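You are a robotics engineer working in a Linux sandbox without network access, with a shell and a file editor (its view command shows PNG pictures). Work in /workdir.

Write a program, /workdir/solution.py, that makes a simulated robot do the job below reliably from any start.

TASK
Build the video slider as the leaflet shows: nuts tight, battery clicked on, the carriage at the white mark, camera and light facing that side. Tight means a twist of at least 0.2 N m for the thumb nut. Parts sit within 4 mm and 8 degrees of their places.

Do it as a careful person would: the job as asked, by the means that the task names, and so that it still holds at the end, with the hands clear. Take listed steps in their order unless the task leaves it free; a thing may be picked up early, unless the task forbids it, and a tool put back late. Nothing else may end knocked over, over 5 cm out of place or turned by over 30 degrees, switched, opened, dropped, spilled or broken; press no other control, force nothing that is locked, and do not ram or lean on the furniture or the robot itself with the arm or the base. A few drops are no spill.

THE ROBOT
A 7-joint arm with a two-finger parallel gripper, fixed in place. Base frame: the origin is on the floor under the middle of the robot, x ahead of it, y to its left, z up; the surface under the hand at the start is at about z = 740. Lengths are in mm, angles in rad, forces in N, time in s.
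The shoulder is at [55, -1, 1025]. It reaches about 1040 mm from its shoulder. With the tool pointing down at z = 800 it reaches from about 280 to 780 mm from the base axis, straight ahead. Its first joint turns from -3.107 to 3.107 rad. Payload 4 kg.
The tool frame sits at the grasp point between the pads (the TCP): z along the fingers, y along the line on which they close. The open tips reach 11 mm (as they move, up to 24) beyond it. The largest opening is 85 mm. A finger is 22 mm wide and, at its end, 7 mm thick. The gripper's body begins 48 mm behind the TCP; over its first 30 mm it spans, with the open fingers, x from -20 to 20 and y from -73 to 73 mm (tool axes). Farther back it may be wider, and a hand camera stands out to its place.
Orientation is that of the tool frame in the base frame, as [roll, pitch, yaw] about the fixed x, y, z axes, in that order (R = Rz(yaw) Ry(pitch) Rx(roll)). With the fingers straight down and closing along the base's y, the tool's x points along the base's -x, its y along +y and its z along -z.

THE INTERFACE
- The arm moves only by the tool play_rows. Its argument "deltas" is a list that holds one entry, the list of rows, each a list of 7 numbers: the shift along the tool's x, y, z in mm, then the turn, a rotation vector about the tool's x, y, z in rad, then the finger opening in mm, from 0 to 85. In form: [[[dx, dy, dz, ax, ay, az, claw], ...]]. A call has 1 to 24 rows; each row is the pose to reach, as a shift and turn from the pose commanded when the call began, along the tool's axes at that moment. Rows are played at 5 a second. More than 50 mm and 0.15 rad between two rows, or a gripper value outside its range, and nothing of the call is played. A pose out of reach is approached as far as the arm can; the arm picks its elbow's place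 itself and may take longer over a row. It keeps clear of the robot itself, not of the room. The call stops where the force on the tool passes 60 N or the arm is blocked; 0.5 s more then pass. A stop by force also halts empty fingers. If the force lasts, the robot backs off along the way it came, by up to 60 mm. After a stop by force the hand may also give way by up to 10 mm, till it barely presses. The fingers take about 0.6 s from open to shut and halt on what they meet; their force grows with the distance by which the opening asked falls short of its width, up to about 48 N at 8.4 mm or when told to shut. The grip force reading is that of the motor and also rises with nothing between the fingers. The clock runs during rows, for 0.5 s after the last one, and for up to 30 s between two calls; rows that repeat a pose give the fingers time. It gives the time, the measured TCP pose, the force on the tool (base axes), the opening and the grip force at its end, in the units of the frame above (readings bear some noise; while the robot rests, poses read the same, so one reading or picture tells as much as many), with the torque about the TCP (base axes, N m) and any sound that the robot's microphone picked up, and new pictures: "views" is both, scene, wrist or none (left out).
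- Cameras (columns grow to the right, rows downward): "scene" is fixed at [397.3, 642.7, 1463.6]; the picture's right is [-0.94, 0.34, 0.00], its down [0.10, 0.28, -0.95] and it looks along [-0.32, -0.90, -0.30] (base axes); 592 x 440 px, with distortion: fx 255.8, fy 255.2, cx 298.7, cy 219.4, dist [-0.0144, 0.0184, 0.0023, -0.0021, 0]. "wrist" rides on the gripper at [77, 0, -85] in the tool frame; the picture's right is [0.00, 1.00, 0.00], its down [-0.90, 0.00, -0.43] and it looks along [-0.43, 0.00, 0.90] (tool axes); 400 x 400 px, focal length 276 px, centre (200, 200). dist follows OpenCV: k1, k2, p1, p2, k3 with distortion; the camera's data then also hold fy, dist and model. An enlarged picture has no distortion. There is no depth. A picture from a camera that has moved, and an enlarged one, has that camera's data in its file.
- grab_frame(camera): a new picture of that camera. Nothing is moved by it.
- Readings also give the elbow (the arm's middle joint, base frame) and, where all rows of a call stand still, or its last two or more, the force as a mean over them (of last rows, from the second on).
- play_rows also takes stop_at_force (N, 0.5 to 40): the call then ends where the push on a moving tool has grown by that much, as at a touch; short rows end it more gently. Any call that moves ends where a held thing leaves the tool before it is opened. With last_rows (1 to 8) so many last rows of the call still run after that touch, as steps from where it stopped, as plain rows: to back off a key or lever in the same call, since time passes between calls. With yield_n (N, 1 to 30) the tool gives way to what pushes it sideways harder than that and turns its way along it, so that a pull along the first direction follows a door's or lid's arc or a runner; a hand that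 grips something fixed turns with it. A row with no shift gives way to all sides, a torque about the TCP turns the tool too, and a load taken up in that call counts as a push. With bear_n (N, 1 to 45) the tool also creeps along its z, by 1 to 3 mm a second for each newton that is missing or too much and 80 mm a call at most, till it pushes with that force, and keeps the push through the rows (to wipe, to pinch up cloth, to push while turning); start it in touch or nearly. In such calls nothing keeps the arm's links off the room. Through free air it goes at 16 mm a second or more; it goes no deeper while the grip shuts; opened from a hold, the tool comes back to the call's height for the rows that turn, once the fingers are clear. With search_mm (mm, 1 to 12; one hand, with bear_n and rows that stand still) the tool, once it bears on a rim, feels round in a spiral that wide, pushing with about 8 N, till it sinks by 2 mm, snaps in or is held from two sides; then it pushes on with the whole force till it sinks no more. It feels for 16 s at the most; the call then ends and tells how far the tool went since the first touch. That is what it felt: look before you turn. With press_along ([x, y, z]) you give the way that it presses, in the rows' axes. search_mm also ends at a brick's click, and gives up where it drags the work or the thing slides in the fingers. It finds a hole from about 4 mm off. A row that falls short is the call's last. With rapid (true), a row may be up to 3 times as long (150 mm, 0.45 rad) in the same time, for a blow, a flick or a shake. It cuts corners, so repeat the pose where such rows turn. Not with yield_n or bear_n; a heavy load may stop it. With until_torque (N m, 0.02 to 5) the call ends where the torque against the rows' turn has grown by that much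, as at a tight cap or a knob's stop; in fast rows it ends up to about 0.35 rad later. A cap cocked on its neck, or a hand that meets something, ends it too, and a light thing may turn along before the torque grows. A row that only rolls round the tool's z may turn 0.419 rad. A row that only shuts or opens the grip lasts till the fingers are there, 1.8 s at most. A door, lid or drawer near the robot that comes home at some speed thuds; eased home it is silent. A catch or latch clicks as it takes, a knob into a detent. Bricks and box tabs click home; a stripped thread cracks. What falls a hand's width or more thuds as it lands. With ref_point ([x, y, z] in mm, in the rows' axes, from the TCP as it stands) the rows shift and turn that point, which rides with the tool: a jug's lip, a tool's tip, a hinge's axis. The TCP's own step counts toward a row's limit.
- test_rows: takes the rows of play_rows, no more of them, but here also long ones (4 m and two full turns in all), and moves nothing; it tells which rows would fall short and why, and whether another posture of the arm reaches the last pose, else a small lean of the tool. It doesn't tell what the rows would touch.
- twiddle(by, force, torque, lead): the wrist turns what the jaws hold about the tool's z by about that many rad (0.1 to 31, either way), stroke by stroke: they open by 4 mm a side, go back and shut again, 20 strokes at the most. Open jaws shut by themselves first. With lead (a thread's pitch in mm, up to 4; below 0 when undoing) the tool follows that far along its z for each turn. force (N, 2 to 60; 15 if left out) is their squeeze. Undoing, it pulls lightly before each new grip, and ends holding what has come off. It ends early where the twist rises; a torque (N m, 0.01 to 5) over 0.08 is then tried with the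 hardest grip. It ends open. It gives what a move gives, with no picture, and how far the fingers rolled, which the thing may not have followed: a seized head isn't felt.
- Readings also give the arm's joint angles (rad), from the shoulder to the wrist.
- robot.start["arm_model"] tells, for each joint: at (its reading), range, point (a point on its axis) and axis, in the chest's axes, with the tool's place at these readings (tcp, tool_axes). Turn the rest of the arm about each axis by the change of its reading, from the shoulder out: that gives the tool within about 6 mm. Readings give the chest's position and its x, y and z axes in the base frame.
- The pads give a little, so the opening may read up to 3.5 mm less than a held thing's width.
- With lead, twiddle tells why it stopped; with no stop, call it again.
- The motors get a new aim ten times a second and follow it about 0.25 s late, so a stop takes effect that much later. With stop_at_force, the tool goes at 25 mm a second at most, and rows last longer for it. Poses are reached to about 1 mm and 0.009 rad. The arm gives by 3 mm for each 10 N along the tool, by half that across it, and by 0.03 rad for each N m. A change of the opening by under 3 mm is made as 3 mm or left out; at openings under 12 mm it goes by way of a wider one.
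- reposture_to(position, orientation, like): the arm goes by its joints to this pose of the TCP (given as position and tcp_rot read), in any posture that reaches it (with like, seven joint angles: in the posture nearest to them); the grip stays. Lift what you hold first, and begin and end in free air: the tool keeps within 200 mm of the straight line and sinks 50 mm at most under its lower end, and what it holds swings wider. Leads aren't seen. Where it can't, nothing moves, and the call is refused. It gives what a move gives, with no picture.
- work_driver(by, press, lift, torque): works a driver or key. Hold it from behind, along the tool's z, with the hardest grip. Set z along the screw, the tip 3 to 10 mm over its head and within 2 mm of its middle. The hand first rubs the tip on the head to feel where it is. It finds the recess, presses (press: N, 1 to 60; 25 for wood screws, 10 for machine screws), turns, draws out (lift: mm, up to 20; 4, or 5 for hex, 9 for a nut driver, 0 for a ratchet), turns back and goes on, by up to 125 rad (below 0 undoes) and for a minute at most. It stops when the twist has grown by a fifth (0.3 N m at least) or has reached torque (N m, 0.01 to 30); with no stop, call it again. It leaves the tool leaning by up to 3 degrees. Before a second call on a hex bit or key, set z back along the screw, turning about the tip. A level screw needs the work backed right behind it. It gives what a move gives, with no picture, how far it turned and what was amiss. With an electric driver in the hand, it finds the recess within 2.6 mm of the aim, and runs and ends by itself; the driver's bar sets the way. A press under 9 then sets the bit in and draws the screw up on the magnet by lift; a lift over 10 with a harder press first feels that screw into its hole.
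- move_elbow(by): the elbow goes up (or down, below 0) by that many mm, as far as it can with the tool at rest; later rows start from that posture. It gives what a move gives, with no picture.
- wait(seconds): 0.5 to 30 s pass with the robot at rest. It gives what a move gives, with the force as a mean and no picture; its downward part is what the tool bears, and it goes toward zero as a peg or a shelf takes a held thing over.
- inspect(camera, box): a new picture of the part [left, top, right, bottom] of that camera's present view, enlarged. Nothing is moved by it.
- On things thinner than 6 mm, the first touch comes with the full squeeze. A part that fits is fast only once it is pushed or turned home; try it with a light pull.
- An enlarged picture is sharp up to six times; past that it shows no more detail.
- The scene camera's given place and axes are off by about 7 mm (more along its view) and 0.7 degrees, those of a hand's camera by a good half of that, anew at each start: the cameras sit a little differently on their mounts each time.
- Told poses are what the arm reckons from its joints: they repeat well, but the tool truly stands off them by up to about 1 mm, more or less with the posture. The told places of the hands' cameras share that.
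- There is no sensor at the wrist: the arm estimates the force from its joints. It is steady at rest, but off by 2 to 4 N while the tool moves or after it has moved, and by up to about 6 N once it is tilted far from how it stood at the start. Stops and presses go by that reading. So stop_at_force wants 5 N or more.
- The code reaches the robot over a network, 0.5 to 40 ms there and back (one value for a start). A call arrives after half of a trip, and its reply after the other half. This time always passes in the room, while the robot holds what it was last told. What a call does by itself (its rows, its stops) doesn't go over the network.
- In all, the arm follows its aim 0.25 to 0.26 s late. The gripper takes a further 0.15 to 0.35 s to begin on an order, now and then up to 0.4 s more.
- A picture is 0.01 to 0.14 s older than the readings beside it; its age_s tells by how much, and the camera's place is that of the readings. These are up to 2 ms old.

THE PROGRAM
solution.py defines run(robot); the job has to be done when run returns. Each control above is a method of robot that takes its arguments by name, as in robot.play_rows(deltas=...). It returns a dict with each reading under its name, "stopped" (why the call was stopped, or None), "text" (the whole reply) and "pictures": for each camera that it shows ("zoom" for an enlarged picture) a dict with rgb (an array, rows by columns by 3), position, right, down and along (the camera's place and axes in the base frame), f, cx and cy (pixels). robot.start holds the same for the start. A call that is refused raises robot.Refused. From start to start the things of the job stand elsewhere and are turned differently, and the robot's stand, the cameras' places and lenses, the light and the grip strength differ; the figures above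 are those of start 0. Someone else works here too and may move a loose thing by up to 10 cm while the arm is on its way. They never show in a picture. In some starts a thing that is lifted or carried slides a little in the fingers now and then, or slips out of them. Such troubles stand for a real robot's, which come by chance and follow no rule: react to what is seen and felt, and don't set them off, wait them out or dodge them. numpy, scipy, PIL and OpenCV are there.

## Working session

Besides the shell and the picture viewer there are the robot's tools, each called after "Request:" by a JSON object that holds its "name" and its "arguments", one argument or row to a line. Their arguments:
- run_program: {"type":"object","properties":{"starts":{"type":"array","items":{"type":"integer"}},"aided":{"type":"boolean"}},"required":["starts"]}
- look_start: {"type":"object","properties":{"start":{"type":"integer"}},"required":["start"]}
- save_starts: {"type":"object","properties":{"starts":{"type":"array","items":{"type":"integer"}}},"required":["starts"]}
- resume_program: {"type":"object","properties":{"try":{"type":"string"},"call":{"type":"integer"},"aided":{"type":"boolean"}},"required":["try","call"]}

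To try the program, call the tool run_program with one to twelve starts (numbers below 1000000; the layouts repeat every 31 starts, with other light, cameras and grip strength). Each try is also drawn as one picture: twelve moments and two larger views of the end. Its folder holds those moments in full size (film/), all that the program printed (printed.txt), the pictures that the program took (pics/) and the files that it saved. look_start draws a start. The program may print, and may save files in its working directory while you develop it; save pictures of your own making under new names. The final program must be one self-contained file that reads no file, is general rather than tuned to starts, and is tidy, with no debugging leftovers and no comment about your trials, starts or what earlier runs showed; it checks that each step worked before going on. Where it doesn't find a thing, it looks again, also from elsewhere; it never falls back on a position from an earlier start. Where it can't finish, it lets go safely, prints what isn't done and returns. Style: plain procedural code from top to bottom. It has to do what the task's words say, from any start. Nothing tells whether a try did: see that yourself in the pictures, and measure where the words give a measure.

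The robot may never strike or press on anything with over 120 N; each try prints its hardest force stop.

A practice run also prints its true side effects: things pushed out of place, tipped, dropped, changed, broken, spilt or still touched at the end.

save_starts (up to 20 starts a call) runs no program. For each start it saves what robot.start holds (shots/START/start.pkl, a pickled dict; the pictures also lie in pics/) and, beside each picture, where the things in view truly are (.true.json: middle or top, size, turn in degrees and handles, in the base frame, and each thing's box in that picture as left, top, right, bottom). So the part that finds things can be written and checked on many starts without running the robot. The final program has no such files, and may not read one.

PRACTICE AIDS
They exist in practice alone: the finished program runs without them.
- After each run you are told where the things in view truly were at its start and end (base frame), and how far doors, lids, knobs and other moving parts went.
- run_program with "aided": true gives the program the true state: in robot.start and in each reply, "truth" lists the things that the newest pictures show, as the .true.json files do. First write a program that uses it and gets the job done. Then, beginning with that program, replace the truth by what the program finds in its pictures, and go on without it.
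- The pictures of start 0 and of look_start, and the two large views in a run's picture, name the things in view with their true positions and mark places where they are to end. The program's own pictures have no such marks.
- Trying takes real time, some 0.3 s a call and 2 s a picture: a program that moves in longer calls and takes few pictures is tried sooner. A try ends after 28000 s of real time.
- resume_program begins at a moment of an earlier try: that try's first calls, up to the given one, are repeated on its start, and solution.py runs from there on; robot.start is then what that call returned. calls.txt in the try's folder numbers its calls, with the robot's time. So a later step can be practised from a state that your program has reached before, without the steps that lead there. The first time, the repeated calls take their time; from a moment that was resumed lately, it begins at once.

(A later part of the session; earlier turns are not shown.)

```bash
cd /workdir && ls && wc -l src/*.py && cat src/50_look.py
```

```text
dev
pics
runs
shots
solution.py
src
start0
tmp
    30 src/00_head.py
   189 src/10_geometry.py
   158 src/20_parts.py
   188 src/30_arm.py
   364 src/40_vision.py
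   130 src/45_spot.py
   367 src/50_look.py
   448 src/60_handle.py
   265 src/70_job.py
  2139 total


# ---------------------------------------------------------------- looking

def viewfinder(tool):
    picture = frame(tool, state.lens)
    picture.load = apply(tool @ state.hold, state.held.body.cloud) if state.held else None
    return picture


def enlarged(left, top, side):
    box = [int(left), int(top), int(left) + int(side), int(top) + int(side)]
    return develop(state.robot.inspect(camera='wrist', box=box)['pictures']['zoom'])


def photograph(points=None, margin=0.0):
    """A picture of the hand camera; with points, enlarged until they and the margin just fill it."""
    if points is None:
        return develop(state.robot.grab_frame(camera='wrist')['pictures']['wrist'])
    view = frame(state.tool, state.lens)
    pixels = project(view, np.vstack([points + margin * s * axis for axis in (X, Y, Z) for s in SIDES]))
    low, high = np.clip([pixels.min(axis=0), pixels.max(axis=0)], 0, view.size)
    side = int(np.clip((high - low).max() + 8, view.size / 5, view.size))
    return enlarged(*np.clip((low + high - side) / 2, 0, view.size - side), side)


def past_load(picture):
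    """The same picture, with what the hand holds blanked out."""
    return SimpleNamespace(**{**vars(picture), 'load': viewfinder(picture.tool).load, 'cache': {}})


def aimed(target, side, span, twist):
    """The pose of the tool that shows the target clear of the fingers, from that side and distance."""
    T = tool_pose(target, swing(-Z, -side), twist) @ pose(turn=0.2 * Y)
    T[:3, 3] = target + side * span - T[:3, :3] @ state.mount[:3, 3]
    return T


def viewpoint(points, side, span, apart=()):
    """A free pose of the tool that shows the points, as nearly as may be from that side and distance."""
    target, others = points.mean(axis=0), blockers_of(state.held, *apart)
    points = points[::len(points) // 40 + 1]
    twist, inward = attitude(state.aim, state.roll)[6], -bearing(azimuth(target))
    options = []
    for lean in (0, 0.25, 0.5, 0.8, 1.2, -0.25):
        for stretch in (1, 1.35, 0.8):
            for other in (twist, *np.linspace(-2.4, 2.4, 13)):
                T = aimed(target, unit(side + lean * inward), span * stretch, other)
                options.append((strain(T) + abs(lean) + 1.5 * abs(stretch - 1) + 0.1 * abs(other - twist), T))

    def drawbacks(T):
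        seen = unblocked(viewfinder(T), points, others).mean()
        return 3 * (1 - seen) if room(T) > 25 and min(lowest(*item) for item in carried(T)) > BENCH + 80 else np.inf

    T = cheapest(options, drawbacks)[1]
    if T is None:
        raise Trouble('there is no place to look from')
    return T


def close_views(part, T, margin=25.0, turn=0.0):
    """Pictures of a part at that pose from two sides; of a long one, at each of its ends."""
    points, pictures = part.body.cloud, []
    if part.body.radius > LONG:
        regions = [(points[points[:, 0] * s > part.body.high[0] - 40], 0.55, yaw_of(T)) for s in SIDES]
    else:
        regions = [(points, 0.4, azimuth(T[:3, 3]) + TURN / 4)]
    for region, slant, angle in sorted(regions, key=lambda entry: norm(apply(T, entry[0][0]) - state.tool[:3, 3])):
        region, across = apply(T, region), bearing(angle + turn)
        span = 175 + 1.3 * norm(region - region.mean(axis=0), axis=1).max()
        nearer = np.sign((state.tool[:3, 3] - region.mean(axis=0)) @ across + 1e-6)
        for s in (nearer, -nearer):
            travel(viewpoint(region, unit(Z + slant * s * across), span, [part]), strict=False)
            pictures.append(past_load(photograph(region, margin)))
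    return pictures


def wide_views():
    """The whole view, and its two halves beyond the fingers enlarged."""
    size = len(state.lens['rgb'])
    return [past_load(p) for p in (photograph(), enlarged(0, 0, 0.6 * size), enlarged(0.4 * size, 0, 0.6 * size))]


def look_around(place):
    """Pictures of the bench about a place, from three sides."""
    points, pictures = place * (1, 1, 0) + Z * BENCH + patch(120, 60), []
    for angle in azimuth(place) + np.array([1.2, np.pi, -1.2]):
        travel(viewpoint(points, unit(Z + 0.3 * bearing(angle)), 380, state.things), strict=False)
        pictures += wide_views()
    return pictures


def sweep(twist):
    """Pictures of all the bench that the arm can reach."""
    pictures = []
    start = np.sign(wrap(azimuth(state.tool[:3, 3]) - state.ahead) + 1e-6)
    for k, angle in enumerate(state.ahead + start * np.linspace(1.05, -1.05, 15)):
        radius, lean = ((740, 0.27), (470, 0.0))[k % 2]
        place = state.shoulder * (1, 1, 0) + radius * bearing(angle) + Z * BENCH
        travel(aimed(place, unit(Z - lean * bearing(angle)), 420, twist), strict=False)
        pictures += wide_views()
    return pictures


def whole_bench(step):
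    """The places round the job that the arm can reach."""
    places = patch(580, step) + state.centre * (1, 1, 0)
    out = (places - state.shoulder) * (1, 1, 0)
    return places[(norm(out, axis=1) < 980) & (out @ bearing(state.ahead) > 120)]


def near(place, radius):
    return lambda step: place * (1, 1, 0) + patch(radius, step)


def ledges(part, level):
    """The places near a part where the top of some other thing could bear it at about that level."""
    def places(step):
        shifts = near(apply(part.T, part.body.middle), 120)(step)
        points = np.vstack([apply(T, body.cloud) for body, T in blockers_of(part, *named('leaflet'))])
        to_top, to_wall = (KDTree(points[points[:, 2] > level + h, :2]).query(shifts[:, :2])[0] for h in (-4, 10))
        return shifts[(to_top < 18) & (to_wall > 5)]

    return places


# ---------------------------------------------------------------- finding

def thing(name, T=None):
    """A thing in the room. Once it is built in, it has a host and a seat in the host's frame."""
    kind = KINDS[name]
    return SimpleNamespace(name=name, kind=kind, body=kind.body, alike=kind.alike, T=T, host=None, seat=None,
                           fell=False, misses=[])


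def shift(part, T):
    """Notes a new pose of a part, and takes along what is built onto it."""
    for other in state.things:
        if other.host is part:
            shift(other, T @ inv(part.T) @ other.T)
    part.T = T


def named(name):
    return [t for t in state.things if t.name == name]


def in_stand(T):
    foot = np.array([*T[:2, 3], BENCH + 10])
    return any(distance(t.body.solids, apply(inv(t.T), foot)) < 0 for t in named('stand') if t.T is not None)


def recognise(part, guess, pictures, others):
    """The pose about the guess that close pictures bear out best, as (quality, pose).

    A part that may have tumbled is tried on all its sides, and at last at every slant. An odd pose needs more proof.
    """
    def best():
        T, doubt = max(results, key=lambda entry: (1 - entry[1]) * evidence(body, entry[0], pictures, others))
        return quality(body, T, pictures, others) - doubt, T

    kind, body, results = part.kind, part.body, []
    free = kind.grips and body.radius < LONG and not part.host
    starts = [guess] if play_of(kind, guess) is LOOSE else []
    if free and (starts or part.fell):
        level = lowest(body, guess)
        starts += [moved(T, (apply(guess, body.middle) - apply(T, body.middle)) * (1, 1, 0))
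                   for T in resting(kind, level if level > BENCH + 4 else BENCH)]
    if guess[2, 2] > 0.95 and guess[2, 3] < BENCH + 30:
        stances = kind.stances[:1] if in_stand(guess) else kind.stances
        starts += [pose((*guess[:2, 3], S[2, 3]), yaw_of(guess) * Z) for S in stances]
    for start in starts:
        play = play_of(kind, start)
        found, T = settle(kind, start, pictures, others, play, 14, turned(kind, start, 3.5) if free else ())
        results.append((fit_around(body, T, pictures, play, others) if 0.15 < found < 0.8 else T, 0.06 * (play is LOOSE)))
    found, T = best()
    if part.fell and not part.host and 0.2 < found < 0.72:
        results.append((any_way_up(kind, apply(T, body.middle), pictures[-4:], others), 0.08))
    log_sides([(evidence(body, T, pictures, others), quality(body, T, pictures, others), T) for T, _ in results])
    return best()


def examine(part, guess):
    """Looks closely whether the part is about there. If so, notes its pose and gives the pictures."""
    others, guess = blockers_of(part, state.held), righted(part.kind, guess)
    pictures = close_views(part, guess)
    found, T = recognise(part, guess, pictures, others)
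    if 0.4 < found < 0.68:
        pictures += close_views(part, T, turn=1.2)
        found, T = recognise(part, T, pictures, others)
    log_fit('examine', part, found, T, pictures, others, len(pictures))
    elsewhere = part.T is None or norm(apply(T - part.T, part.body.middle)) > 20
    doubtful = elsewhere and found < (0.7 if part.fell else 0.8) and overlaps(part.kind, T, others)
    if doubtful or found < SURE + 0.08 * elsewhere:
        return []
    if part.name == 'base' and part.T is not None:
        T = max((T @ S for S in spins(2)), key=lambda U: U[:3, 0] @ part.T[:3, 0])
    if part.alike is not part.kind.alike:
        T = max((T @ S for S in part.kind.alike), key=lambda U: U[:3, 2] @ part.T[:3, 2])
    shift(part, laid(part.body, T) if play_of(part.kind, T) is LOOSE else T)
    return pictures


def guesses(part):
    """Where a part may be: where it was, near there on the bench or on top of something, then anywhere."""
    def spotted(*searches):
        others = blockers_of(part, state.held)
        found = [entry for stances, places in searches for entry in spot(kind, stances, places, pictures, others)]
        found.sort(key=first, reverse=True)
        log('spotted', part.name, [(round(q, 2), T[:3, 3].round(), T[2, :3].round(1)) for q, T in found[:4]])
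        for _ in range(3):
            if found and found[0][0] > 0.3:
                best = found[0][1]
                found = [(q, T) for q, T in found if norm(apply(T - best, kind.body.middle)) > 25]
                yield best

    kind = part.kind
    tumbled = [T for T in resting(kind) if kind.grips and T[2, 2] < 0.9]
    if part.T is not None:
        yield part.T
        place = apply(part.T, kind.body.middle)
        pictures = look_around(place)
        if part.host:
            yield from spotted(([moved(part.T, -place * (1, 1, 0))], near(place, 120)))
            return
        yield from spotted((kind.stances + tumbled, near(place, 170)))
        if kind.grips:
            yield from spotted(*[(resting(kind, level), ledges(part, level)) for level in BENCH + np.arange(12, 140, 8)])
    for twist in (TURN / 4, -TURN / 4):
        pictures = sweep(twist)
        yield from spotted((kind.stances, whole_bench))
        yield from spotted((tumbled, whole_bench))


def locate(part):
    for guess in guesses(part):
        pictures = examine(part, guess)
        if pictures:
            return pictures
    raise Trouble(f'the {part.name} cannot be found')


def calibrate(carriage):
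    """Finds how the hand camera sits on its mount, from views of the carriage."""
    body, T = carriage.body, carriage.T
    middle, sightings = apply(T, body.middle), []
    way = 1 if state.roll > 0 else -1
    for twist, span, angle, slant in ((2.3, 300, 0, 0), (1.4, 280, 2.6, 0.4), (0.5, 380, 0.6, 0.3),
                                      (-0.4, 280, 2.8, 0.35), (-1.3, 300, -0.7, 0.35), (-2.2, 280, 3.8, 0.3)):
        poses = [aimed(middle, unit(Z + share * slant * bearing(azimuth(middle) + way * angle)), span, way * twist)
                 for share in (1, 0.5, 0)]
        travel(next((U for U in poses if strain(U) < 2), poses[-1]), strict=False)
        picture = photograph(apply(T, body.cloud), 20)
        found, U = settle(carriage.kind, T, [picture], (), (15, 15, 10, 0.03, 0.03, 0.2), 24)
        log_fit('calibrate', carriage, found, U, [picture], ())
        if found > SURE:
            sightings.append((picture, inv(camera_of(picture)) @ U))
    if len(sightings) < 4:
        return False
    stiffness = np.diag(1 / np.square([20, 20, 0.3, 0.002, 0.002, 0.3, 4, 4, 6, 0.01, 0.01, 0.01]))
    change = np.zeros(12)
    for _ in range(3):
        normal, pull = stiffness.copy(), -stiffness @ change
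        for picture, sighting in sightings:
            camera = camera_of(picture)
            seen, across, gap, weight = edge_terms(body, camera @ sighting, picture, 0.7)
            points = apply(T @ inv(camera @ sighting), seen)
            slopes = np.hstack([across, np.cross(points - middle - change[:3], across), -across @ camera[:3, :3],
                                -np.cross(points - camera[:3, 3], across) @ camera[:3, :3]])
            normal += slopes.T @ (slopes * weight[:, None])
            pull += slopes.T @ (weight * (gap + ((seen - points) * across).sum(axis=1)))
        change += np.linalg.solve(normal, pull)
        T = pose(middle + change[:3], change[3:6]) @ pose(-middle) @ carriage.T
        state.mount = NOMINAL_MOUNT @ pose(change[6:9], change[9:])
    carriage.T = T
    log('mount', change[6:9], change[9:] * 1000, 'cast', state.cast)
    return True


def find_carriage():
    """Looks round for the blue carriage, which is easy to tell even before the camera is calibrated."""
    kind, first_look = KINDS['carriage'], azimuth(state.tool[:3, 3])
    for angle in first_look + np.array([0, 0.5, -0.5, 1, -1, 0.25, -0.25, 0.75, -0.75, 1.5, -1.5]):
        place = state.shoulder * (1, 1, 0) + 500 * bearing(angle) + Z * BENCH
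        travel(aimed(place, Z, 440, np.clip(state.roll, -2.3, 2.3)), strict=False)
        pictures = [photograph()]
        note_cast(pictures)
        turns = turned(kind, kind.stances[0], 7)
        for T in search(kind.body, turns, near(place, 280)(7), 7, pictures, 2):
            found, T = settle(kind, T, pictures, (), (20, 20, 10, 0.03, 0.03, 0.3), 16, turns)
            carriage = thing('carriage', pose((*T[:2, 3], BENCH), Z * yaw_of(T)))
            log_fit('first', carriage, found, T, pictures, ())
            if found > SURE and coverage(kind.body, T, pictures, ()) > 0.9 and calibrate(carriage):
                return carriage
    raise Trouble('the carriage cannot be found')


def find_leaflets(pictures):
    """Leaflets lean along the back of the bench, one of them behind the base. The hand has to keep clear of them."""
    kind, leaflets = KINDS['leaflet'], []
    turns = [pose(Z * (BENCH + 2), Z * (state.ahead - TURN / 4 + a)) @ pose(turn=1.05 * X) for a in spaced(-1, 1, 0.05)]
    middles = [state.centre + 120 * bearing(state.ahead)]
    for middle in middles:
        rough = search(kind.body, turns, near(middle, 160)(9), 9, pictures, 6)
        found, T = max([(0, None)] + [settle(kind, T, pictures, blockers_of(), LEANING, 12) for T in rough], key=first)
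        log('leaflet', found, T if T is None else T[:3, 3].round())
        if found > (0.8 if leaflets else SURE):
            middles += [] if leaflets else [T[:3, 3] + 640 * s * T[:3, 0] for s in SIDES]
            leaflets.append(thing('leaflet', T))
    return leaflets


def find_rack(pictures):
    """The rack lies under one rod or both."""
    rough = [pose((*t.T[:2, 3], BENCH), yaw_of(t.T) * Z) @ pose(23.5 * s * Y)
             for t in named('rod') if t.T is not None for s in SIDES]
    found, T = max([(0, None)] + [settle(KINDS['rack'], T, pictures, blockers_of(), FLAT, 12) for T in rough], key=first)
    log('rack', found)
    return [thing('rack', T)] if found > 0.3 else []


def pick_out(part, pictures):
    """Notes where a part shows in pictures of the whole bench. In doubt it is looked at closely."""
    stands = [t for t in named('stand') if t.T is not None and part.name in ('post', 'filter')]
    for places in [near(t.T[:3, 3], 80) for t in stands] + [whole_bench]:
        found = spot(part.kind, part.kind.stances, places, pictures, blockers_of(), 8)
        log('survey', part.name, [(round(q, 2), T[:3, 3].round()) for q, T in found[:3]])
        if found and found[0][0] > 0.65 and part.body.radius < LONG:
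            part.T = found[0][1]
        if part.T is not None or any(examine(part, T) for q, T in found[:3] if q > 0.3):
            return


def face_mark(base, pictures):
    """Of the two ways round that the base may lie, notes the one that the white mark bears out."""
    def whiteness(T):
        mark = apply(T, MARK[None])
        return np.median([sample(p.smooth, project(p, mark)).min() for p in pictures if in_view(p, mark)[0]] or [0])

    base.T = max((base.T @ S for S in spins(2)), key=whiteness)
    log('mark', [whiteness(base.T @ S) for S in spins(2)])


def survey():
    """Finds all the things of the job."""
    state.things.clear()
    state.things.append(find_carriage())
    state.centre = state.things[0].T[:3, 3]
    state.ahead = azimuth(state.centre)
    pictures = sweep(np.copysign(TURN / 4, state.roll))
    note_cast(pictures)
    log('cast', state.cast)
    log_fit('overview', state.things[0], 0, state.things[0].T, pictures, ())
    for name, kind in list(KINDS.items())[1:]:
        for _ in range(kind.count):
            part = thing(name)
            pick_out(part, pictures)
            state.things.append(part)
            if name == 'base':
                if part.T is None:
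                    locate(part)
                face_mark(part, pictures)
                state.centre = part.T[:3, 3]
                state.things += find_leaflets(pictures)
    state.things += find_rack(pictures)
    feet = np.vstack([apply(T, body.cloud)[:, :2] for body, T in blockers_of()])
    state.work_area = cv2.convexHull(feet.astype(np.float32))[:, 0]
```

```bash
cd /workdir && cat src/60_handle.py
```

```text
# ---------------------------------------------------------------- choosing a grip

STEEPEST = 1.2
LEAST_BITE = 0.7
SKEWS = [lean * X + twist * Z for lean in (0, 0.12, -0.12, 0.25, -0.25) for twist in (0, 0.25, -0.25)]


def ways_to_hold(body, grips):
    """Poses of the tool in a part's frame in which the pads meet two of its faces, as (cost, grip, bite, pose)."""
    for g in grips:
        upright = X if g.across[2] else Z
        faces = body.cloud - g.middle
        faces = faces[abs(abs(faces @ g.across) - g.width / 2) < 0.8]
        for angle in np.arange(48) * TURN / 48:
            z = np.cos(angle) * upright + np.sin(angle) * np.cross(g.across, upright)
            nearest = (faces @ z)[abs(faces @ np.cross(g.across, z)) < 10.3].min(initial=np.inf)
            for rank, depth in enumerate(g.depths):
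                for y in (g.across, -g.across) if depth - nearest > LEAST_BITE else ():
                    T = pose(g.middle + z * (depth - tip_of(g.width)))
                    T[:3, :3] = np.column_stack([np.cross(y, z), y, z])
                    yield g.cost + 0.3 * rank, g, depth - nearest, T


def crowding(T, width, opening, others):
    """How tight it is for the hand to open and shut at that pose; endless where it would touch."""
    cost = 0.0
    for shape in (hand(width), hand(opening)):
        for body, least, wanted in ((shape.pads, 1.0, 3.5), (shape.rest, 2.0, 9.0)):
            gap = lowest(body, T) - BENCH
            gap = gap if gap < least else min(gap, gap_to(body, T, others))
            if gap < least:
                return np.inf
            cost += 0.6 * (max(wanted - gap, 0) / (wanted - least)) ** 2
    return cost


def clutter(places, pictures):
    """For places on the bench, how far the pictures agree that something unknown lies there."""
    votes, views, others = np.zeros(len(places)), np.full(len(places), 0.3), blockers_of(state.held)
    for picture in pictures:
        seen, pixels = unblocked(picture, places, others), project(picture, places)
        tinted = sample(colour_masks(picture), pixels) >> COLOURS.index('grey') & 1 == 0
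        votes += seen & (tinted | (sample(edge_mask(picture), pixels) > 0))
        views += seen
    return votes / views


def plan_grip(part, targets=None, lift=20, steepest=STEEPEST, pictures=(), skews=SKEWS[:1], source=None, grips=None):
    """The best way to take a part from where it lies, and on to one of the targets if there are any; else None.

    A skew is a turn of the tool off the part's faces, which the shutting fingers take out of it.
    """
    others, skews = blockers_of(part), [s for s in skews if abs(s[2]) * part.body.radius < 15]
    sources, goals = (part.T if source is None else source) @ np.array(part.alike), np.array(targets)

    def ends(poses, hold, limit, lift):
        tools = poses @ hold
        tilts = np.arccos(np.clip(-tools[:, 2, 2], -1, 1))
        usable = (tilts < limit) & (abs(tools[:, 2, 1]) < 0.8)
        if not usable.any():
            return []
        costs = strain(np.array([tools, pose(lift * Z) @ tools])).max(axis=0) + 1.5 * tilts ** 2 + 6 * tools[:, 2, 1] ** 2
        return [(cost, U) for cost, U in zip(costs[usable], poses[usable]) if cost < np.inf]

    def taking(way, U, opening):
        T, width, cloud = U @ way.approach, way.grip.width, part.body.cloud
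        cost = crowding(T, width, opening, others)
        if (cost == np.inf or distance(hand(width).rest.solids, apply(inv(way.hold), cloud)).min() < -0.5
                or distance(hand(opening).pads.solids, apply(inv(way.approach), cloud)).min() < 1.5):
            return np.inf
        tips = apply(T, hand(opening).pads.cloud) * (1, 1, 0) + Z * BENCH
        misses = sum(abs(M[:3, 1] @ T[:3, 1]) > 0.9 and M[:3, 2] @ T[:3, 2] > 0.95 for M in part.misses)
        return cost + 2 * clutter(tips, pictures).mean() + misses ** 2

    def tightness(way):
        width = way.grip.width
        takes = [(c + extra, (U, width + spare)) for c, U in way.takes for spare, extra in ((15, 0), (8, 0.4), (5, 2))]
        cost, best = cheapest(takes, lambda entry: taking(way, *entry))
        way.source, way.opening = best or (None, None)
        if cost == np.inf or not targets:
            return cost - way.ease
        more, way.target = cheapest(way.puts, lambda U: crowding(U @ way.hold, width, width + 7, others))
        return cost + more - way.ease

    options = []
    for cost, g, bite, hold in ways_to_hold(part.body, grips or part.kind.grips):
        puts = ends(goals, hold, steepest, lift) if targets else [(0.0, None)]
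        for skew in (s for s in skews if puts and bite - norm(s) * min(g.width / 2, 12) > LEAST_BITE):
            approach = hold @ pose(tip_of(g.width) * Z, skew) @ pose(-tip_of(g.width) * Z)
            takes = ends(sources, approach, STEEPEST, 25)
            if takes:
                ease = min(takes, key=first)[0] + min(puts, key=first)[0]
                way = SimpleNamespace(grip=g, hold=hold, approach=approach, takes=takes, puts=puts, ease=ease)
                options.append((cost + ease + 3 * norm(skew), way))
    way = cheapest(options, tightness)[1]
    log_plan(part, way, pictures)
    return way


# ---------------------------------------------------------------- taking a part

# How a part may lie off its known pose in the fingers: (doubt, slide, reach, play), with z pointing down.
# Once it is lifted it may have slid between the pads, rolled between them or, less likely, moved any way.
FRESH_GRIP = [(0.0, 0, 1.0, (0.8, 0.6, 0.15, 0.004, 0.008, 0.004)),
              (0.05, 0, 2.5, (1.5, 0.6, 0.15, 0.004, 0.008, 0.004)),
              (0.3, 0, 6.0, (4.0, 0.6, 2.0, 0.006, 0.15, 0.006))]
LIFTED = [(0.0, 0, 1.0, (0.1, 0.15, 0.5, 0.002, 0.005, 0.002)),
          *((0.1 + slide ** 2 / 2000, slide, 1.5, (0.2, 0.15, 1.5, 0.002, 0.01, 0.002)) for slide in range(-4, 15, 2)),
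          (0.15, 0, 3.0, (0.3, 0.15, 0.5, 0.002, 0.005, 0.2)),
          *((0.22, slide, 2.5, (2.0, 0.15, 2.0, 0.004, 0.1, 0.004)) for slide in (0, 4, 8)),
          (0.25, 0, 6.0, (4.0, 0.15, 4.0, 0.004, 0.15, 0.05))]


def refit(part):
    """Checks from close by that a part is still there, and notes its pose."""
    pictures, others = [past_load(photograph(apply(part.T, part.body.cloud), 8))], blockers_of(part)
    T = fit_around(part.body, part.T, pictures, (1, 1, 0.2, 0.002, 0.002, 0.5 / part.body.radius), others, 1.5)
    found = support(part.body, T, pictures, others)
    log_fit('refit', part, found.edges, T, pictures, others, found.shown, (inv(part.T) @ T)[:3, 3])
    if found.shown > 0.1 and (found.edges < 0.35 or found.colours < 0.25):
        raise Trouble(f'the {part.name} is no longer where it was')
    if part.body.radius < LONG:
        shift(part, T)


def squared(hold, g):
    """A part's pose in the tool frame, once the pads have centred it and lie flat on it."""
    middle, across = apply(hold, g.middle), hold[:3, :3] @ g.across
    return pose(middle * (1, 0, 1), swing(across, Y * np.sign(across[1]))) @ pose(-middle) @ hold


def gripping():
    return state.opening > max(state.held.grip.width - 4, 0.6)


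def check_grip():
    if not gripping():
        raise Trouble(f'the {state.held.name} has slipped out')


def ungrasp(way):
    set_claw(way.opening)
    glide(within_reach(moved(state.aim, way.back)))


def grasp(part, way):
    """Comes down on a part in the plane of the pads, and shuts the fingers on it."""
    def give_up(reason):
        part.misses.append(state.aim)
        ungrasp(way)
        raise Trouble(f'the fingers {reason} the {part.name}')

    shift(part, way.source)
    T, width = part.T @ way.approach, way.grip.width
    up = Z - T[2, 1] * T[:3, 1]
    way.back = up / up[2] * (apply(part.T, part.body.cloud)[:, 2].max() + 9 - lowest(hand(way.opening).pads, T))
    set_claw(way.opening)
    travel(within_reach(moved(T, way.back)))
    refit(part)
    if glide(part.T @ way.approach, stop_at_force=9)['stopped']:
        give_up('met something at')
    trim()
    set_claw(width - part.kind.squeeze)
    log('grip', part.name, 'opening', state.opening, 'width', width)
    if not max(width - 4.5, 0.6) < state.opening < width + 2.5 + 15 * norm(turn_of(inv(way.hold) @ way.approach)):
        give_up('missed')


def take(part, way):
    """Grips a part and lifts it clear of whatever it stands in."""
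    grasp(part, way)
    state.held, state.hold, part.grip = part, squared(inv(state.tool) @ part.T, way.grip), way.grip
    look_at_hold(FRESH_GRIP)
    part.depth = next((h for h in range(0, 60, 4) if gap_to(part.body, moved(part.T, h * Z), blockers_of(part)) > 2), 15)
    glide(within_reach(moved(state.aim, max(part.depth + 6, 24) * Z)), 40, 0)
    check_grip()


def measure_hold(picture, cases=LIFTED):
    """Notes how the part sits in the fingers."""
    part, others = state.held, blockers_of(state.held)
    if part.body.radius > LONG:
        return
    down = unit(-picture.tool[2, :3] * (1, 0, 1))
    best = (-1.0, None)
    for doubt, slide, reach, play in cases:
        if 1 - doubt > best[0]:
            hold = pose(slide * down) @ state.hold
            about = picture.tool @ pose(apply(hold, part.grip.middle), swing(Z, down))
            T = fit(part.body, picture.tool @ hold, [picture], play, others, np.geomspace(reach, 0.4, 7), about)
            best = max(best, (support(part.body, T, [picture], others).edges - doubt, T), key=first)
    log_hold(picture, best)
    state.hold = inv(picture.tool) @ best[1]


def look_at_hold(cases=LIFTED):
    measure_hold(photograph(apply(state.tool @ state.hold, state.held.body.cloud), 9), cases)


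# ---------------------------------------------------------------- setting a part down

def over(target, height):
    """The pose of the tool that holds the part that high over its target."""
    return moved(target, height * Z) @ inv(state.hold)


def height_over(target):
    return (state.tool @ state.hold)[2, 3] - target[2, 3]


def let_go():
    """Eases off the push, opens the fingers a little and draws them up."""
    part = state.held
    glide(moved(state.aim, max(state.tool[2, 3] - state.aim[2, 3] - 0.7, 0) * Z), 30)
    part.T, state.held = state.tool @ state.hold, None
    set_claw(max(part.grip.width + 7, 12))
    rise = apply(part.T, part.body.cloud)[:, 2].max() + 10 - lowest(hand(state.opening).pads, state.tool)
    glide(within_reach(moved(state.aim, rise * Z)), 50, 0)


def sight_seat(host, seat, entry):
    """Measures the held part and its host in the same picture. Gives the seat's pose, or None if it is gone."""
    part, mouth = state.held, (host.T @ seat)[:3, 3] + entry * Z
    about = apply(host.T, host.body.cloud)
    about = about[norm(about - mouth, axis=1) < 55]
    picture = photograph(np.vstack([about, apply(state.tool @ state.hold, part.body.cloud)]), 4)
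    measure_hold(picture)
    others = blockers_of(host, part) + [(part.body, picture.tool @ state.hold)]
    T = fit_around(host.body, host.T, [picture], (1, 1, 0.1, 0.001, 0.001, 0.001), others, about=pose(mouth))
    found = support(host.body, T, [picture], others)
    log_fit('host', host, found.edges, T, [picture], others, found.shown, apply(T @ inv(host.T), mouth) - mouth)
    if found.shown > 0.05 and found.edges > 0.5:
        return T @ seat
    return host.T @ seat if found.shown < 0.1 else None


def push_home(target):
    """Pushes a push fit on, step by step, until it is at its seat or the push is firm."""
    for _ in range(24):
        push = glide(moved(state.aim, -3 * Z), 20)['wrist_force'][2]
        log_miss('forced', target)
        if push > 40 or push > 18 and height_over(target) < 1 or height_over(target) < -3 or not gripping():
            return


def lower(target, entry, rings=((0.9, 5, 2),)):
    """Lowers the held part into its seat, and tells whether it went in.

    Where it lands on the rim, it is lifted and tried a little aside, on rings (radius, tries, stride).
    """
    aside = [radius * bearing(k * stride * TURN / count) for radius, count, stride in rings for k in range(count)]
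    for offset in [0 * X] + aside:
        goal = moved(target, offset)
        glide(over(goal, entry + 2.5), 50, 2)
        trim()
        log_miss('above', goal)
        glide(over(goal, entry - 4.5), 12, stop_at_force=12)
        log_miss('landed', goal)
        before = entry
        while before > 2 and height_over(target) < before - 1.2 and gripping():
            before = height_over(target)
            glide(over(goal, -3), 35, stop_at_force=14)
            log_miss('pushed', goal)
        if state.held.kind.stiff and height_over(target) < entry - 5:
            push_home(goal)
        check_grip()
        if height_over(target) < np.clip(entry - 5, min(2, 0.55 * entry), 9):
            return True
        glide(over(goal, max(entry, height_over(target)) + 2.5), 30, 0)
        look_at_hold()
    return False


def set_in(host, seat, turn, entry):
    """Takes the held part to its seat on the host. turn is the one of its like poses that it goes in with."""
    rings = ((0.9, 5, 2), (1.8, 11, 3))
    for attempt in range(3):
        if attempt:
            locate(host)
        travel(within_reach(over(host.T @ seat @ turn, entry + 20)))
        check_grip()
        target = sight_seat(host, seat, entry)
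        if target is None and attempt:
            target = host.T @ seat
        if target is not None and lower(target @ turn, entry, rings[:attempt + 1]):
            return let_go()
    raise Trouble(f'the {state.held.name} does not go in')


def free_spots(count=6, cell=4.0):
    """The roomiest places on the bench among the things of the job, within easy reach."""
    middle = state.shoulder * (1, 1, 0) + 480 * bearing(state.ahead) + BENCH * Z
    line = np.arange(-220, 220, cell)
    places = middle + np.array(np.meshgrid(line, line, [0.0])).reshape(3, -1).T
    free = np.zeros((len(line), len(line)), np.uint8)
    cv2.fillConvexPoly(free, np.round((state.work_area - places[0, :2]) / cell).astype(np.int32), 1)
    taken = clutter(places, look_around(middle)) > 0.45
    for body, T in blockers_of(state.held):
        outline = cv2.convexHull(np.round((apply(T, body.cloud) - places[0])[:, :2] / cell).astype(np.int32))
        cv2.fillConvexPoly(free, outline, 0)
    space = cell * cv2.distanceTransform(np.pad(free & ~taken.reshape(free.shape), 1), cv2.DIST_L2, 5)[1:-1, 1:-1]
    merit = np.minimum(space.ravel(), 80) - 0.1 * abs(norm((places - state.shoulder)[:, :2], axis=1) - 500)
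    spots = []
    for _ in range(count):
        spots.append(places[merit.argmax()])
        log('spot', spots[-1], space.ravel()[merit.argmax()])
        merit[norm(places - spots[-1], axis=1) < 30] = -np.inf
    return spots


def set_down(target):
    travel(within_reach(over(target, 20)))
    check_grip()
    look_at_hold()
    glide(over(target, -1.5), 25, stop_at_force=14)
    let_go()


def berths(part):
    """Sets of poses for a part on free spots of the bench, the most useful set first.

    Best is upright. Next is on its side across the arm's bearing, where the hand can lean farthest to stand it up.
    """
    def placed(stances, count):
        poses = [pose(spot * (1, 1, 0), (azimuth(spot) + a) * Z) @ pose(-apply(T, part.body.middle) * (1, 1, 0)) @ T
                 for spot in spots for T in stances for a in np.arange(count) * TURN / count]
        return [T for T in poses if gap_to(part.body, T, blockers_of(part)) > 4]

    spots, stances = free_spots(), [T for T in resting(part.kind) if abs(T[2, :3]).max() > 0.99]
    upright, square = placed(stances[:1], 12), placed(stances, 4)
    lying = [T for T in square if abs(T[:3, 2] @ bearing(azimuth(T[:3, 3]) + TURN / 4)) > 0.9]
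    yield upright
    yield from ([T] for T in lying if plan_grip(part, upright, source=T))
    yield lying
    yield square


def stage(part, pictures):
    """Moves a part to a free spot of the bench, and tells whether that was possible."""
    for skews in (SKEWS[:1], SKEWS):
        for wanted in berths(part) if plan_grip(part, skews=skews) else ():
            way = plan_grip(part, wanted, pictures=pictures, skews=skews) if wanted else None
            if way:
                take(part, way)
                set_down(way.target)
                return True
    return False


def loose_near(body, T, apart):
    """The loose parts that are within a hand's breadth of a body, the nearest first."""
    loose = [t for t in state.things if t.kind.grips and t.host is None and t.T is not None and t is not apart]
    gaps = [(distance(body.solids, apply(inv(T) @ t.T, t.body.middle)), t) for t in loose if t.body.radius < LONG]
    return [t for gap, t in sorted(gaps, key=first) if gap < 130]


def make_way(part, target):
    """Moves those loose parts aside that the hand could not get at once the part is at its target."""
    for other in loose_near(part.body, target, part):
        lying = part.T
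        part.T = moved(target, 4 * unit((other.T - target)[:3, 3] * (1, 1, 0)) + 4 * Z)
        hemmed_in = not plan_grip(other)
        part.T = lying
        if hemmed_in and other.kind.play is FLAT:
            stage(other, locate(other))


def clear_away(other, part):
    """Takes a loose part out of the way of another; the big carriage is only shifted. Tells whether it could."""
    pictures = locate(other)
    if other.name != 'carriage':
        return stage(other, pictures)

    def leeway(shifted):
        T = moved(other.T, shifted)
        return min(gap_to(other.body, T, [(part.body, part.T)]), 5 * gap_to(other.body, T, blockers_of(other, part)))

    best = max(patch(84, 7), key=lambda shifted: leeway(shifted) - 0.08 * norm(shifted))
    way = plan_grip(other, [moved(other.T, best)], pictures=pictures) if norm(best) > 6 else None
    if way:
        take(other, way)
        set_down(way.target)
    return bool(way)


def touching(place, yaws):
    """Poses of the tool, as (cost, pose), with its shut finger tips on a place."""
    lean = np.cross(bearing(azimuth(place)), Z)
    poses = [(tilt, tool_pose(place, tilt * lean, yaw - azimuth(place)) @ pose(-tip_of(0) * Z))
             for tilt in np.arange(0, 0.85, 0.1) for yaw in yaws]
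    return [(strain(moved(T, 15 * Z)) + 8 * tilt, T) for tilt, T in poses]


def nudge(part):
    """Draws a part away from what it lies against, with the shut finger tips on its top. Tells whether it could."""
    def gain(stroke):
        inside = cv2.pointPolygonTest(state.work_area, (middle + stroke)[:2].tolist(), True)
        return gap_to(part.body, moved(part.T, stroke), others) + 0.5 * min(inside, 0)

    def drawbacks(T):
        return crowding(T, 0, 0, others) + crowding(moved(T, stroke), 0, 0, others) + abs(T[:3, 1] @ unit(stroke))

    others, middle, points = blockers_of(part), apply(part.T, part.body.middle), apply(part.T, part.body.cloud)
    stroke = max((20 * bearing(a) for a in spaced(0, TURN, 0.2)), key=gain)
    top = max(points, key=lambda p: p[2] - norm((p - middle)[:2]))
    start = cheapest(touching(top, np.arctan2(stroke[1], stroke[0]) + np.arange(4) * TURN / 4), drawbacks)[1]
    log('nudge', part.name, stroke, gain(0 * X), gain(stroke), start is not None)
    if start is None or gain(stroke) < gain(0 * X) + 2:
        return False
    set_claw(0)
    travel(moved(start, 15 * Z))
    for goal in (moved(start, -3 * Z), moved(start, stroke - 3 * Z)):
        glide(goal, 20, 2, stop_at_force=20)
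    glide(within_reach(moved(state.aim, 20 * Z)), 30)
    return True


def hinders(other, part):
    """Whether the part could be gripped if that other one were gone."""
    lying, other.T = other.T, None
    way = plan_grip(part)
    other.T = lying
    return bool(way)


def fetch(part, targets, lift):
    """Takes a part so that it can go to one of the targets, and gives that target.

    A part that lies too far off or on its side is first stood on a free spot, and so is one that is in its way.
    """
    for attempt in range(6):
        pictures = locate(part)
        for other in state.things if part.fell and not attempt else ():
            loose = other is not part and other.T is not None and not other.host and other.name != 'leaflet'
            if loose and gap_to(part.body, part.T, [(other.body, other.T)]) < 10:
                examine(other, other.T)
        way = plan_grip(part, targets, lift, 0.6, pictures, SKEWS if part.name == 'rod' else SKEWS[:1])
        if way:
            take(part, way)
            return way.target
        neighbours = [t for t in loose_near(part.body, part.T, part) if t.kind.play is FLAT]
        culprits = [] if plan_grip(part) else (t for t in neighbours if hinders(t, part))
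        if not (any(clear_away(t, part) for t in culprits) or stage(part, pictures) or nudge(part)
                or any(clear_away(t, part) for t in neighbours)):
            break
    raise Trouble(f'the {part.name} cannot be gripped')
```

```bash
cd /workdir && cat src/70_job.py && cat src/00_head.py
```

```text
# ---------------------------------------------------------------- finishing touches

TIGHT = 0.2
THREAD = 6.5  # how far a nut runs down its stud
CARRIAGE_ENDS = [grip(15, Y, 58.8, (8, 4, 0), x=86 * s) for s in SIDES]


def far_stud(base):
    """By how much the farther stud is too far off for the upright tool, and its place."""
    studs = [apply(base.T, np.array([s * STUD_X, 0, 47])) for s in SIDES]
    return max(((posture(tool_pose(p + 30 * Z, (0, 0, 0), 0)).stretch - FULL_STRETCH + 19, p) for p in studs), key=first)


def draw_in(base):
    """Slides the far end of the base a little nearer, by its stud, if the nut could not be turned there."""
    if far_stud(base)[0] < 0:
        return
    locate(base)
    excess, stud = far_stud(base)
    out = bearing(azimuth(stud))
    pinch = tool_pose(stud, (0.15 + excess / 250) * np.cross(out, Z), 0) @ pose(-tip_of(6) * Z)
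    set_claw(24)
    travel(moved(pinch, 25 * Z))
    if not glide(pinch, stop_at_force=9)['stopped']:
        set_claw(0)
        glide(moved(pinch, -max(excess + 5, 0) * out), 20, stop_at_force=25)
        set_claw(24)
    glide(moved(state.aim, 25 * Z))
    locate(base)


def twist_after(angle):
    """Turns the tool clockwise, and reads the twist against it."""
    return play([state.aim @ pose(turn=angle * Z)] * 3)['torque'][2]


def reach_round(nut):
    """Puts the open fingers round a nut on its stud, with room for the wrist to turn."""
    set_claw(40)
    travel(tool_pose(nut.T[:3, 3] + (4.5 + tip_of(26)) * Z, (0, 0, 0), 1.5))


def tighten(nut):
    """Runs a nut down its stud, then turns it on in small steps until the twist is well over what is asked."""
    for _ in range(3):
        reach_round(nut)
        set_claw(22)
        glide(moved(state.aim, -1.2 * Z))
        for _ in range(5):
            reply = note(state.robot.twiddle(by=16, lead=1.0, torque=0.35))
            state.aim, state.claw = state.tool, state.opening
            log('twiddle', reply['fingers rolled'], reply['stopped'], state.tool[:3, 3] - nut.T[:3, 3])
            if reply['stopped']:
                break
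        if not in_seat(nut, moved(nut.seat, -THREAD * Z)):
            continue
        reach_round(nut)
        free = np.mean([twist_after(0.1) for _ in range(4)])
        set_claw(0)
        twists = [0.0]
        while len(twists) < 6 or len(twists) < 14 and np.mean(twists[-2:]) < 1.9 * TIGHT:
            twists.append(twist_after(0.12) - free)
        log('twists', free, twists)
        set_claw(40)
        glide(moved(state.aim, 25 * Z), 50, 0)
        if np.sort(twists)[-2] > 1.3 * TIGHT:
            return
    raise Trouble('the nut does not get tight')


def click_on(battery):
    """Presses on the battery with the shut finger tips, harder and harder until it clicks.

    Its two faces look the same, so one that has tumbled and will not click is taken to be upside down.
    """
    if state.clicked:
        return
    top = apply(battery.T, battery.body.high[2] * Z)
    touch = min(touching(top, yaw_of(battery.T) + np.array([0, np.pi])), key=first)[1]
    set_claw(0)
    travel(moved(touch, 15 * Z))
    for depth in np.arange(2, 42, 2.5):
        force = glide(moved(touch, -depth * Z), 20)['wrist_force']
        log('press', depth, force, state.tool[2, 3] - touch[2, 3])
        if state.clicked or norm(force) > 50:
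            break
    glide(moved(touch, 15 * Z), 30)
    if not state.clicked:
        if battery.fell:
            battery.alike, battery.T = spins(2), righted(battery.kind, battery.T) @ battery.kind.alike[-1]
        battery.host = None
        raise Trouble('the battery does not click')


def drag(direction, length):
    """Moves what the fingers grip in small steps, until the readings show that it has gone that far."""
    start = state.tool
    for _ in range(int(length) + 8):
        stopped = glide(moved(state.aim, direction), 8, 2, stop_at_force=20)['stopped']
        log('drag', (state.tool - start)[:3, 3] @ direction)
        if stopped or (state.tool - start)[:3, 3] @ direction > length - 0.7:
            return


def centre(carriage):
    """Slides the carriage back to the white mark, by one of its ends, if the work on it has shifted it."""
    locate(carriage.host)
    for tries_left in (2, 1, 0):
        locate(carriage)
        offset = (inv(carriage.host.T) @ carriage.T)[0, 3]
        log('centre', offset)
        way = plan_grip(carriage, grips=CARRIAGE_ENDS) if abs(offset) > 1.8 and tries_left else None
        if not way:
            break
        grasp(carriage, way)
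        drag(-np.sign(offset) * bearing(yaw_of(carriage.T)), abs(offset))
        ungrasp(way)
    if abs(offset) > 3.5:
        raise Trouble('the carriage is off the white mark')


# ---------------------------------------------------------------- the job

def step(name, host, place, entry, finish=None):
    """A part, what it goes onto, its seat there, how far over the seat they first meet, and what makes it fast."""
    return SimpleNamespace(name=name, host=host, seat=pose(place), entry=entry, finish=finish)


STEPS = {
    'right saddle': step('saddle', 'base', (STUD_X, 0, 12.3), 48.2),
    'left saddle': step('saddle', 'base', (-STUD_X, 0, 12.3), 48.2),
    'back rod': step('rod', 'base', (0, ROD_Y, 32.6), 13),
    'front rod': step('rod', 'base', (0, -ROD_Y, 32.6), 13),
    'right clamp': step('clamp', 'base', (STUD_X, 0, 33.8), 26.7),
    'left clamp': step('clamp', 'base', (-STUD_X, 0, 33.8), 26.7),
    'right nut': step('nut', 'base', (STUD_X, 0, 49.2 + THREAD), 4.8, tighten),
    'left nut': step('nut', 'base', (-STUD_X, 0, 49.2 + THREAD), 4.8, tighten),
    'carriage': step('carriage', 'base', (0, 0, 34.3), 6),
    'level': step('level', 'carriage', (-48, 0, 21.2), 4.2),
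    'riser': step('riser', 'carriage', (0, 0, 17.9), 7.5),
    'drive': step('drive', 'carriage', (46, 0, 10), 15.4),
    'left post': step('post', 'carriage', (-80, 0, 9.9), 15.5),
    'right post': step('post', 'carriage', (80, 0, 9.9), 15.5),
    'camera': step('camera', 'riser', (0, 0, 24.4), 7.6),
    'light': step('light', 'right post', (0, 0, 54.1), 15.9),
    'microphone': step('microphone', 'left post', (0, 0, 54.3), 15.7),
    'battery': step('battery', 'camera', (0, 0, 44.5), 3, click_on),
    'filter': step('filter', 'light', (0, -15.2, 4), 39.8),
    'windscreen': step('windscreen', 'microphone', (0, 0, 29.6), 30.2),
}


def in_seat(part, seat):
    """Looks from two sides, and in doubt from two more, whether a part sits in that seat of its host."""
    host, pictures = part.host, []
    for turn in (0, 1.2):
        pictures += close_views(part, host.T @ seat, turn=turn)
        H = fit_around(host.body, host.T, pictures, (1, 1, 0.1, 1e-4, 1e-4, 1e-4), blockers_of(host))
        if quality(host.body, H, pictures, blockers_of(host)) > SURE:
            shift(host, H)
        elif turn:
            locate(host)
        wanted, others = host.T @ seat, blockers_of(part)
        T = fit_around(part.body, wanted, pictures, (3, 3, 3, 0.02, 0.02, 0.05), others, 1.5)
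        found, error = quality(part.body, T, pictures, others), inv(wanted) @ T
        log_fit('seated', part, found, T, pictures, others, error[:3, 3], (turn_of(error) * 1000).round())
        if found > 0.5 and norm(apply(error, part.body.middle) - part.body.middle) < 2.6 and norm(turn_of(error)) < 0.1:
            part.T = fit(part.body, wanted, pictures, (2, 2, 0.2, 0.001, 0.001, 0.03), others)
            return True
    return False


def build_in(part, job):
    host = state.built[job.host]
    if part.host is None:
        if part.name == 'saddle':
            draw_in(host)
        if part.name == 'carriage':
            locate(host)
        make_way(part, host.T @ job.seat)
        target = fetch(part, [host.T @ job.seat @ S for S in part.alike], job.entry + 10)
        state.clicked = False
        set_in(host, job.seat, inv(host.T @ job.seat) @ target, job.entry)
        part.host, part.seat = host, job.seat
        if not in_seat(part, job.seat):
            part.host, part.fell = None, True
            raise Trouble(f'the {part.name} does not sit in its place')
    if job.finish:
        job.finish(part)


def put_back(part):
    """Lowers the held part to where it came from or, if the hand cannot get there, onto what is under it."""
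    try:
        glide(within_reach(moved(state.aim, 20 * Z)), 40, 0)
        travel(within_reach(over(part.T, part.depth + 20)))
        look_at_hold()
        if lower(part.T, max(part.depth - 3, 8)):
            return
    except (Trouble, state.robot.Refused):
        check_grip()
    glide(moved(state.aim, (BENCH - lowest(part.body, state.tool @ state.hold)) * Z), 25, stop_at_force=8)


def free_hand():
    """After trouble: puts down what the hand still holds, or notes where it fell."""
    part = state.held
    if not part:
        return
    play([state.aim] * 3)
    if gripping():
        put_back(part)
        let_go()
    else:
        part.T, part.fell, state.held = state.tool @ state.hold, True, None
        part.T = moved(part.T, (BENCH - lowest(part.body, part.T)) * Z)


def insist(action, *arguments, tries=8):
    """Tries an action until it works; tells whether it did."""
    for _ in range(tries):
        try:
            free_hand()
            action(*arguments)
            return True
        except (Trouble, state.robot.Refused) as trouble:
            print(f'Trouble: {trouble}.')
            log('TROUBLE', trouble)
    return False


def begin(robot):
    start = robot.start
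    chest = np.array(start['chest position']), np.array(start['chest axes'])
    vars(state).update(robot=robot, lens=start['pictures']['wrist'], mount=NOMINAL_MOUNT, camera_gaps=[],
                       cast=np.ones(3, np.float32), things=[], built={}, held=None, hold=None, claw=85.0, clicked=False,
                       shoulder=chest[0] + np.array([*start['arm_model']['point'][0][:2], 0]) @ chest[1])
    note(start)
    state.aim = state.home = state.tool
    log_begin()


def build():
    """Goes through the steps of the leaflet. Gives what is left undone."""
    if not insist(survey, tries=2):
        return list(STEPS)
    state.built['base'] = named('base')[0]
    for number, (title, job) in enumerate(STEPS.items()):
        log_mark(title)
        part = min((t for t in named(job.name) if t.host is None), key=lambda t: t.T is None)
        if not insist(build_in, part, job):
            return list(STEPS)[number:]
        state.built[title] = part
    log_mark('centre')
    return [] if insist(centre, state.built['carriage'], tries=2) else ['carriage at the white mark']


def run(robot):
    begin(robot)
    undone = build()
    log_mark('end')
    insist(travel, state.home)
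    print('Not done: ' + ', '.join(undone) + '.' if undone else 'The slider is built.')
"""Builds the video slider that the leaflet shows.

Every part has a small model of boxes and drums. The hand camera finds the parts
by fitting the models' edges to its pictures. Each part is then gripped, measured
again in the fingers and over its seat, set in, and looked at once more.
Lengths are in mm, angles in rad, forces in N. Poses are 4x4 matrices.
"""
from functools import lru_cache
from operator import itemgetter
from types import SimpleNamespace

import cv2
import numpy as np
from scipy.spatial import KDTree
from scipy.spatial.transform import Rotation

TURN = 2 * np.pi
BENCH = 740.0

# Hue ranges in degrees; the other colours are shades of grey.
HUES = {'red': (-22, 11), 'wood': (5, 38), 'orange': (17, 40), 'yellow': (30, 64), 'gold': (30, 66),
        'lime': (62, 105), 'teal': (160, 195), 'blue': (195, 232), 'purple': (250, 295)}
COLOURS = [*HUES, 'grey', 'dark', 'white']

state = SimpleNamespace()


class Trouble(Exception):
    """A step did not work as it should."""
```

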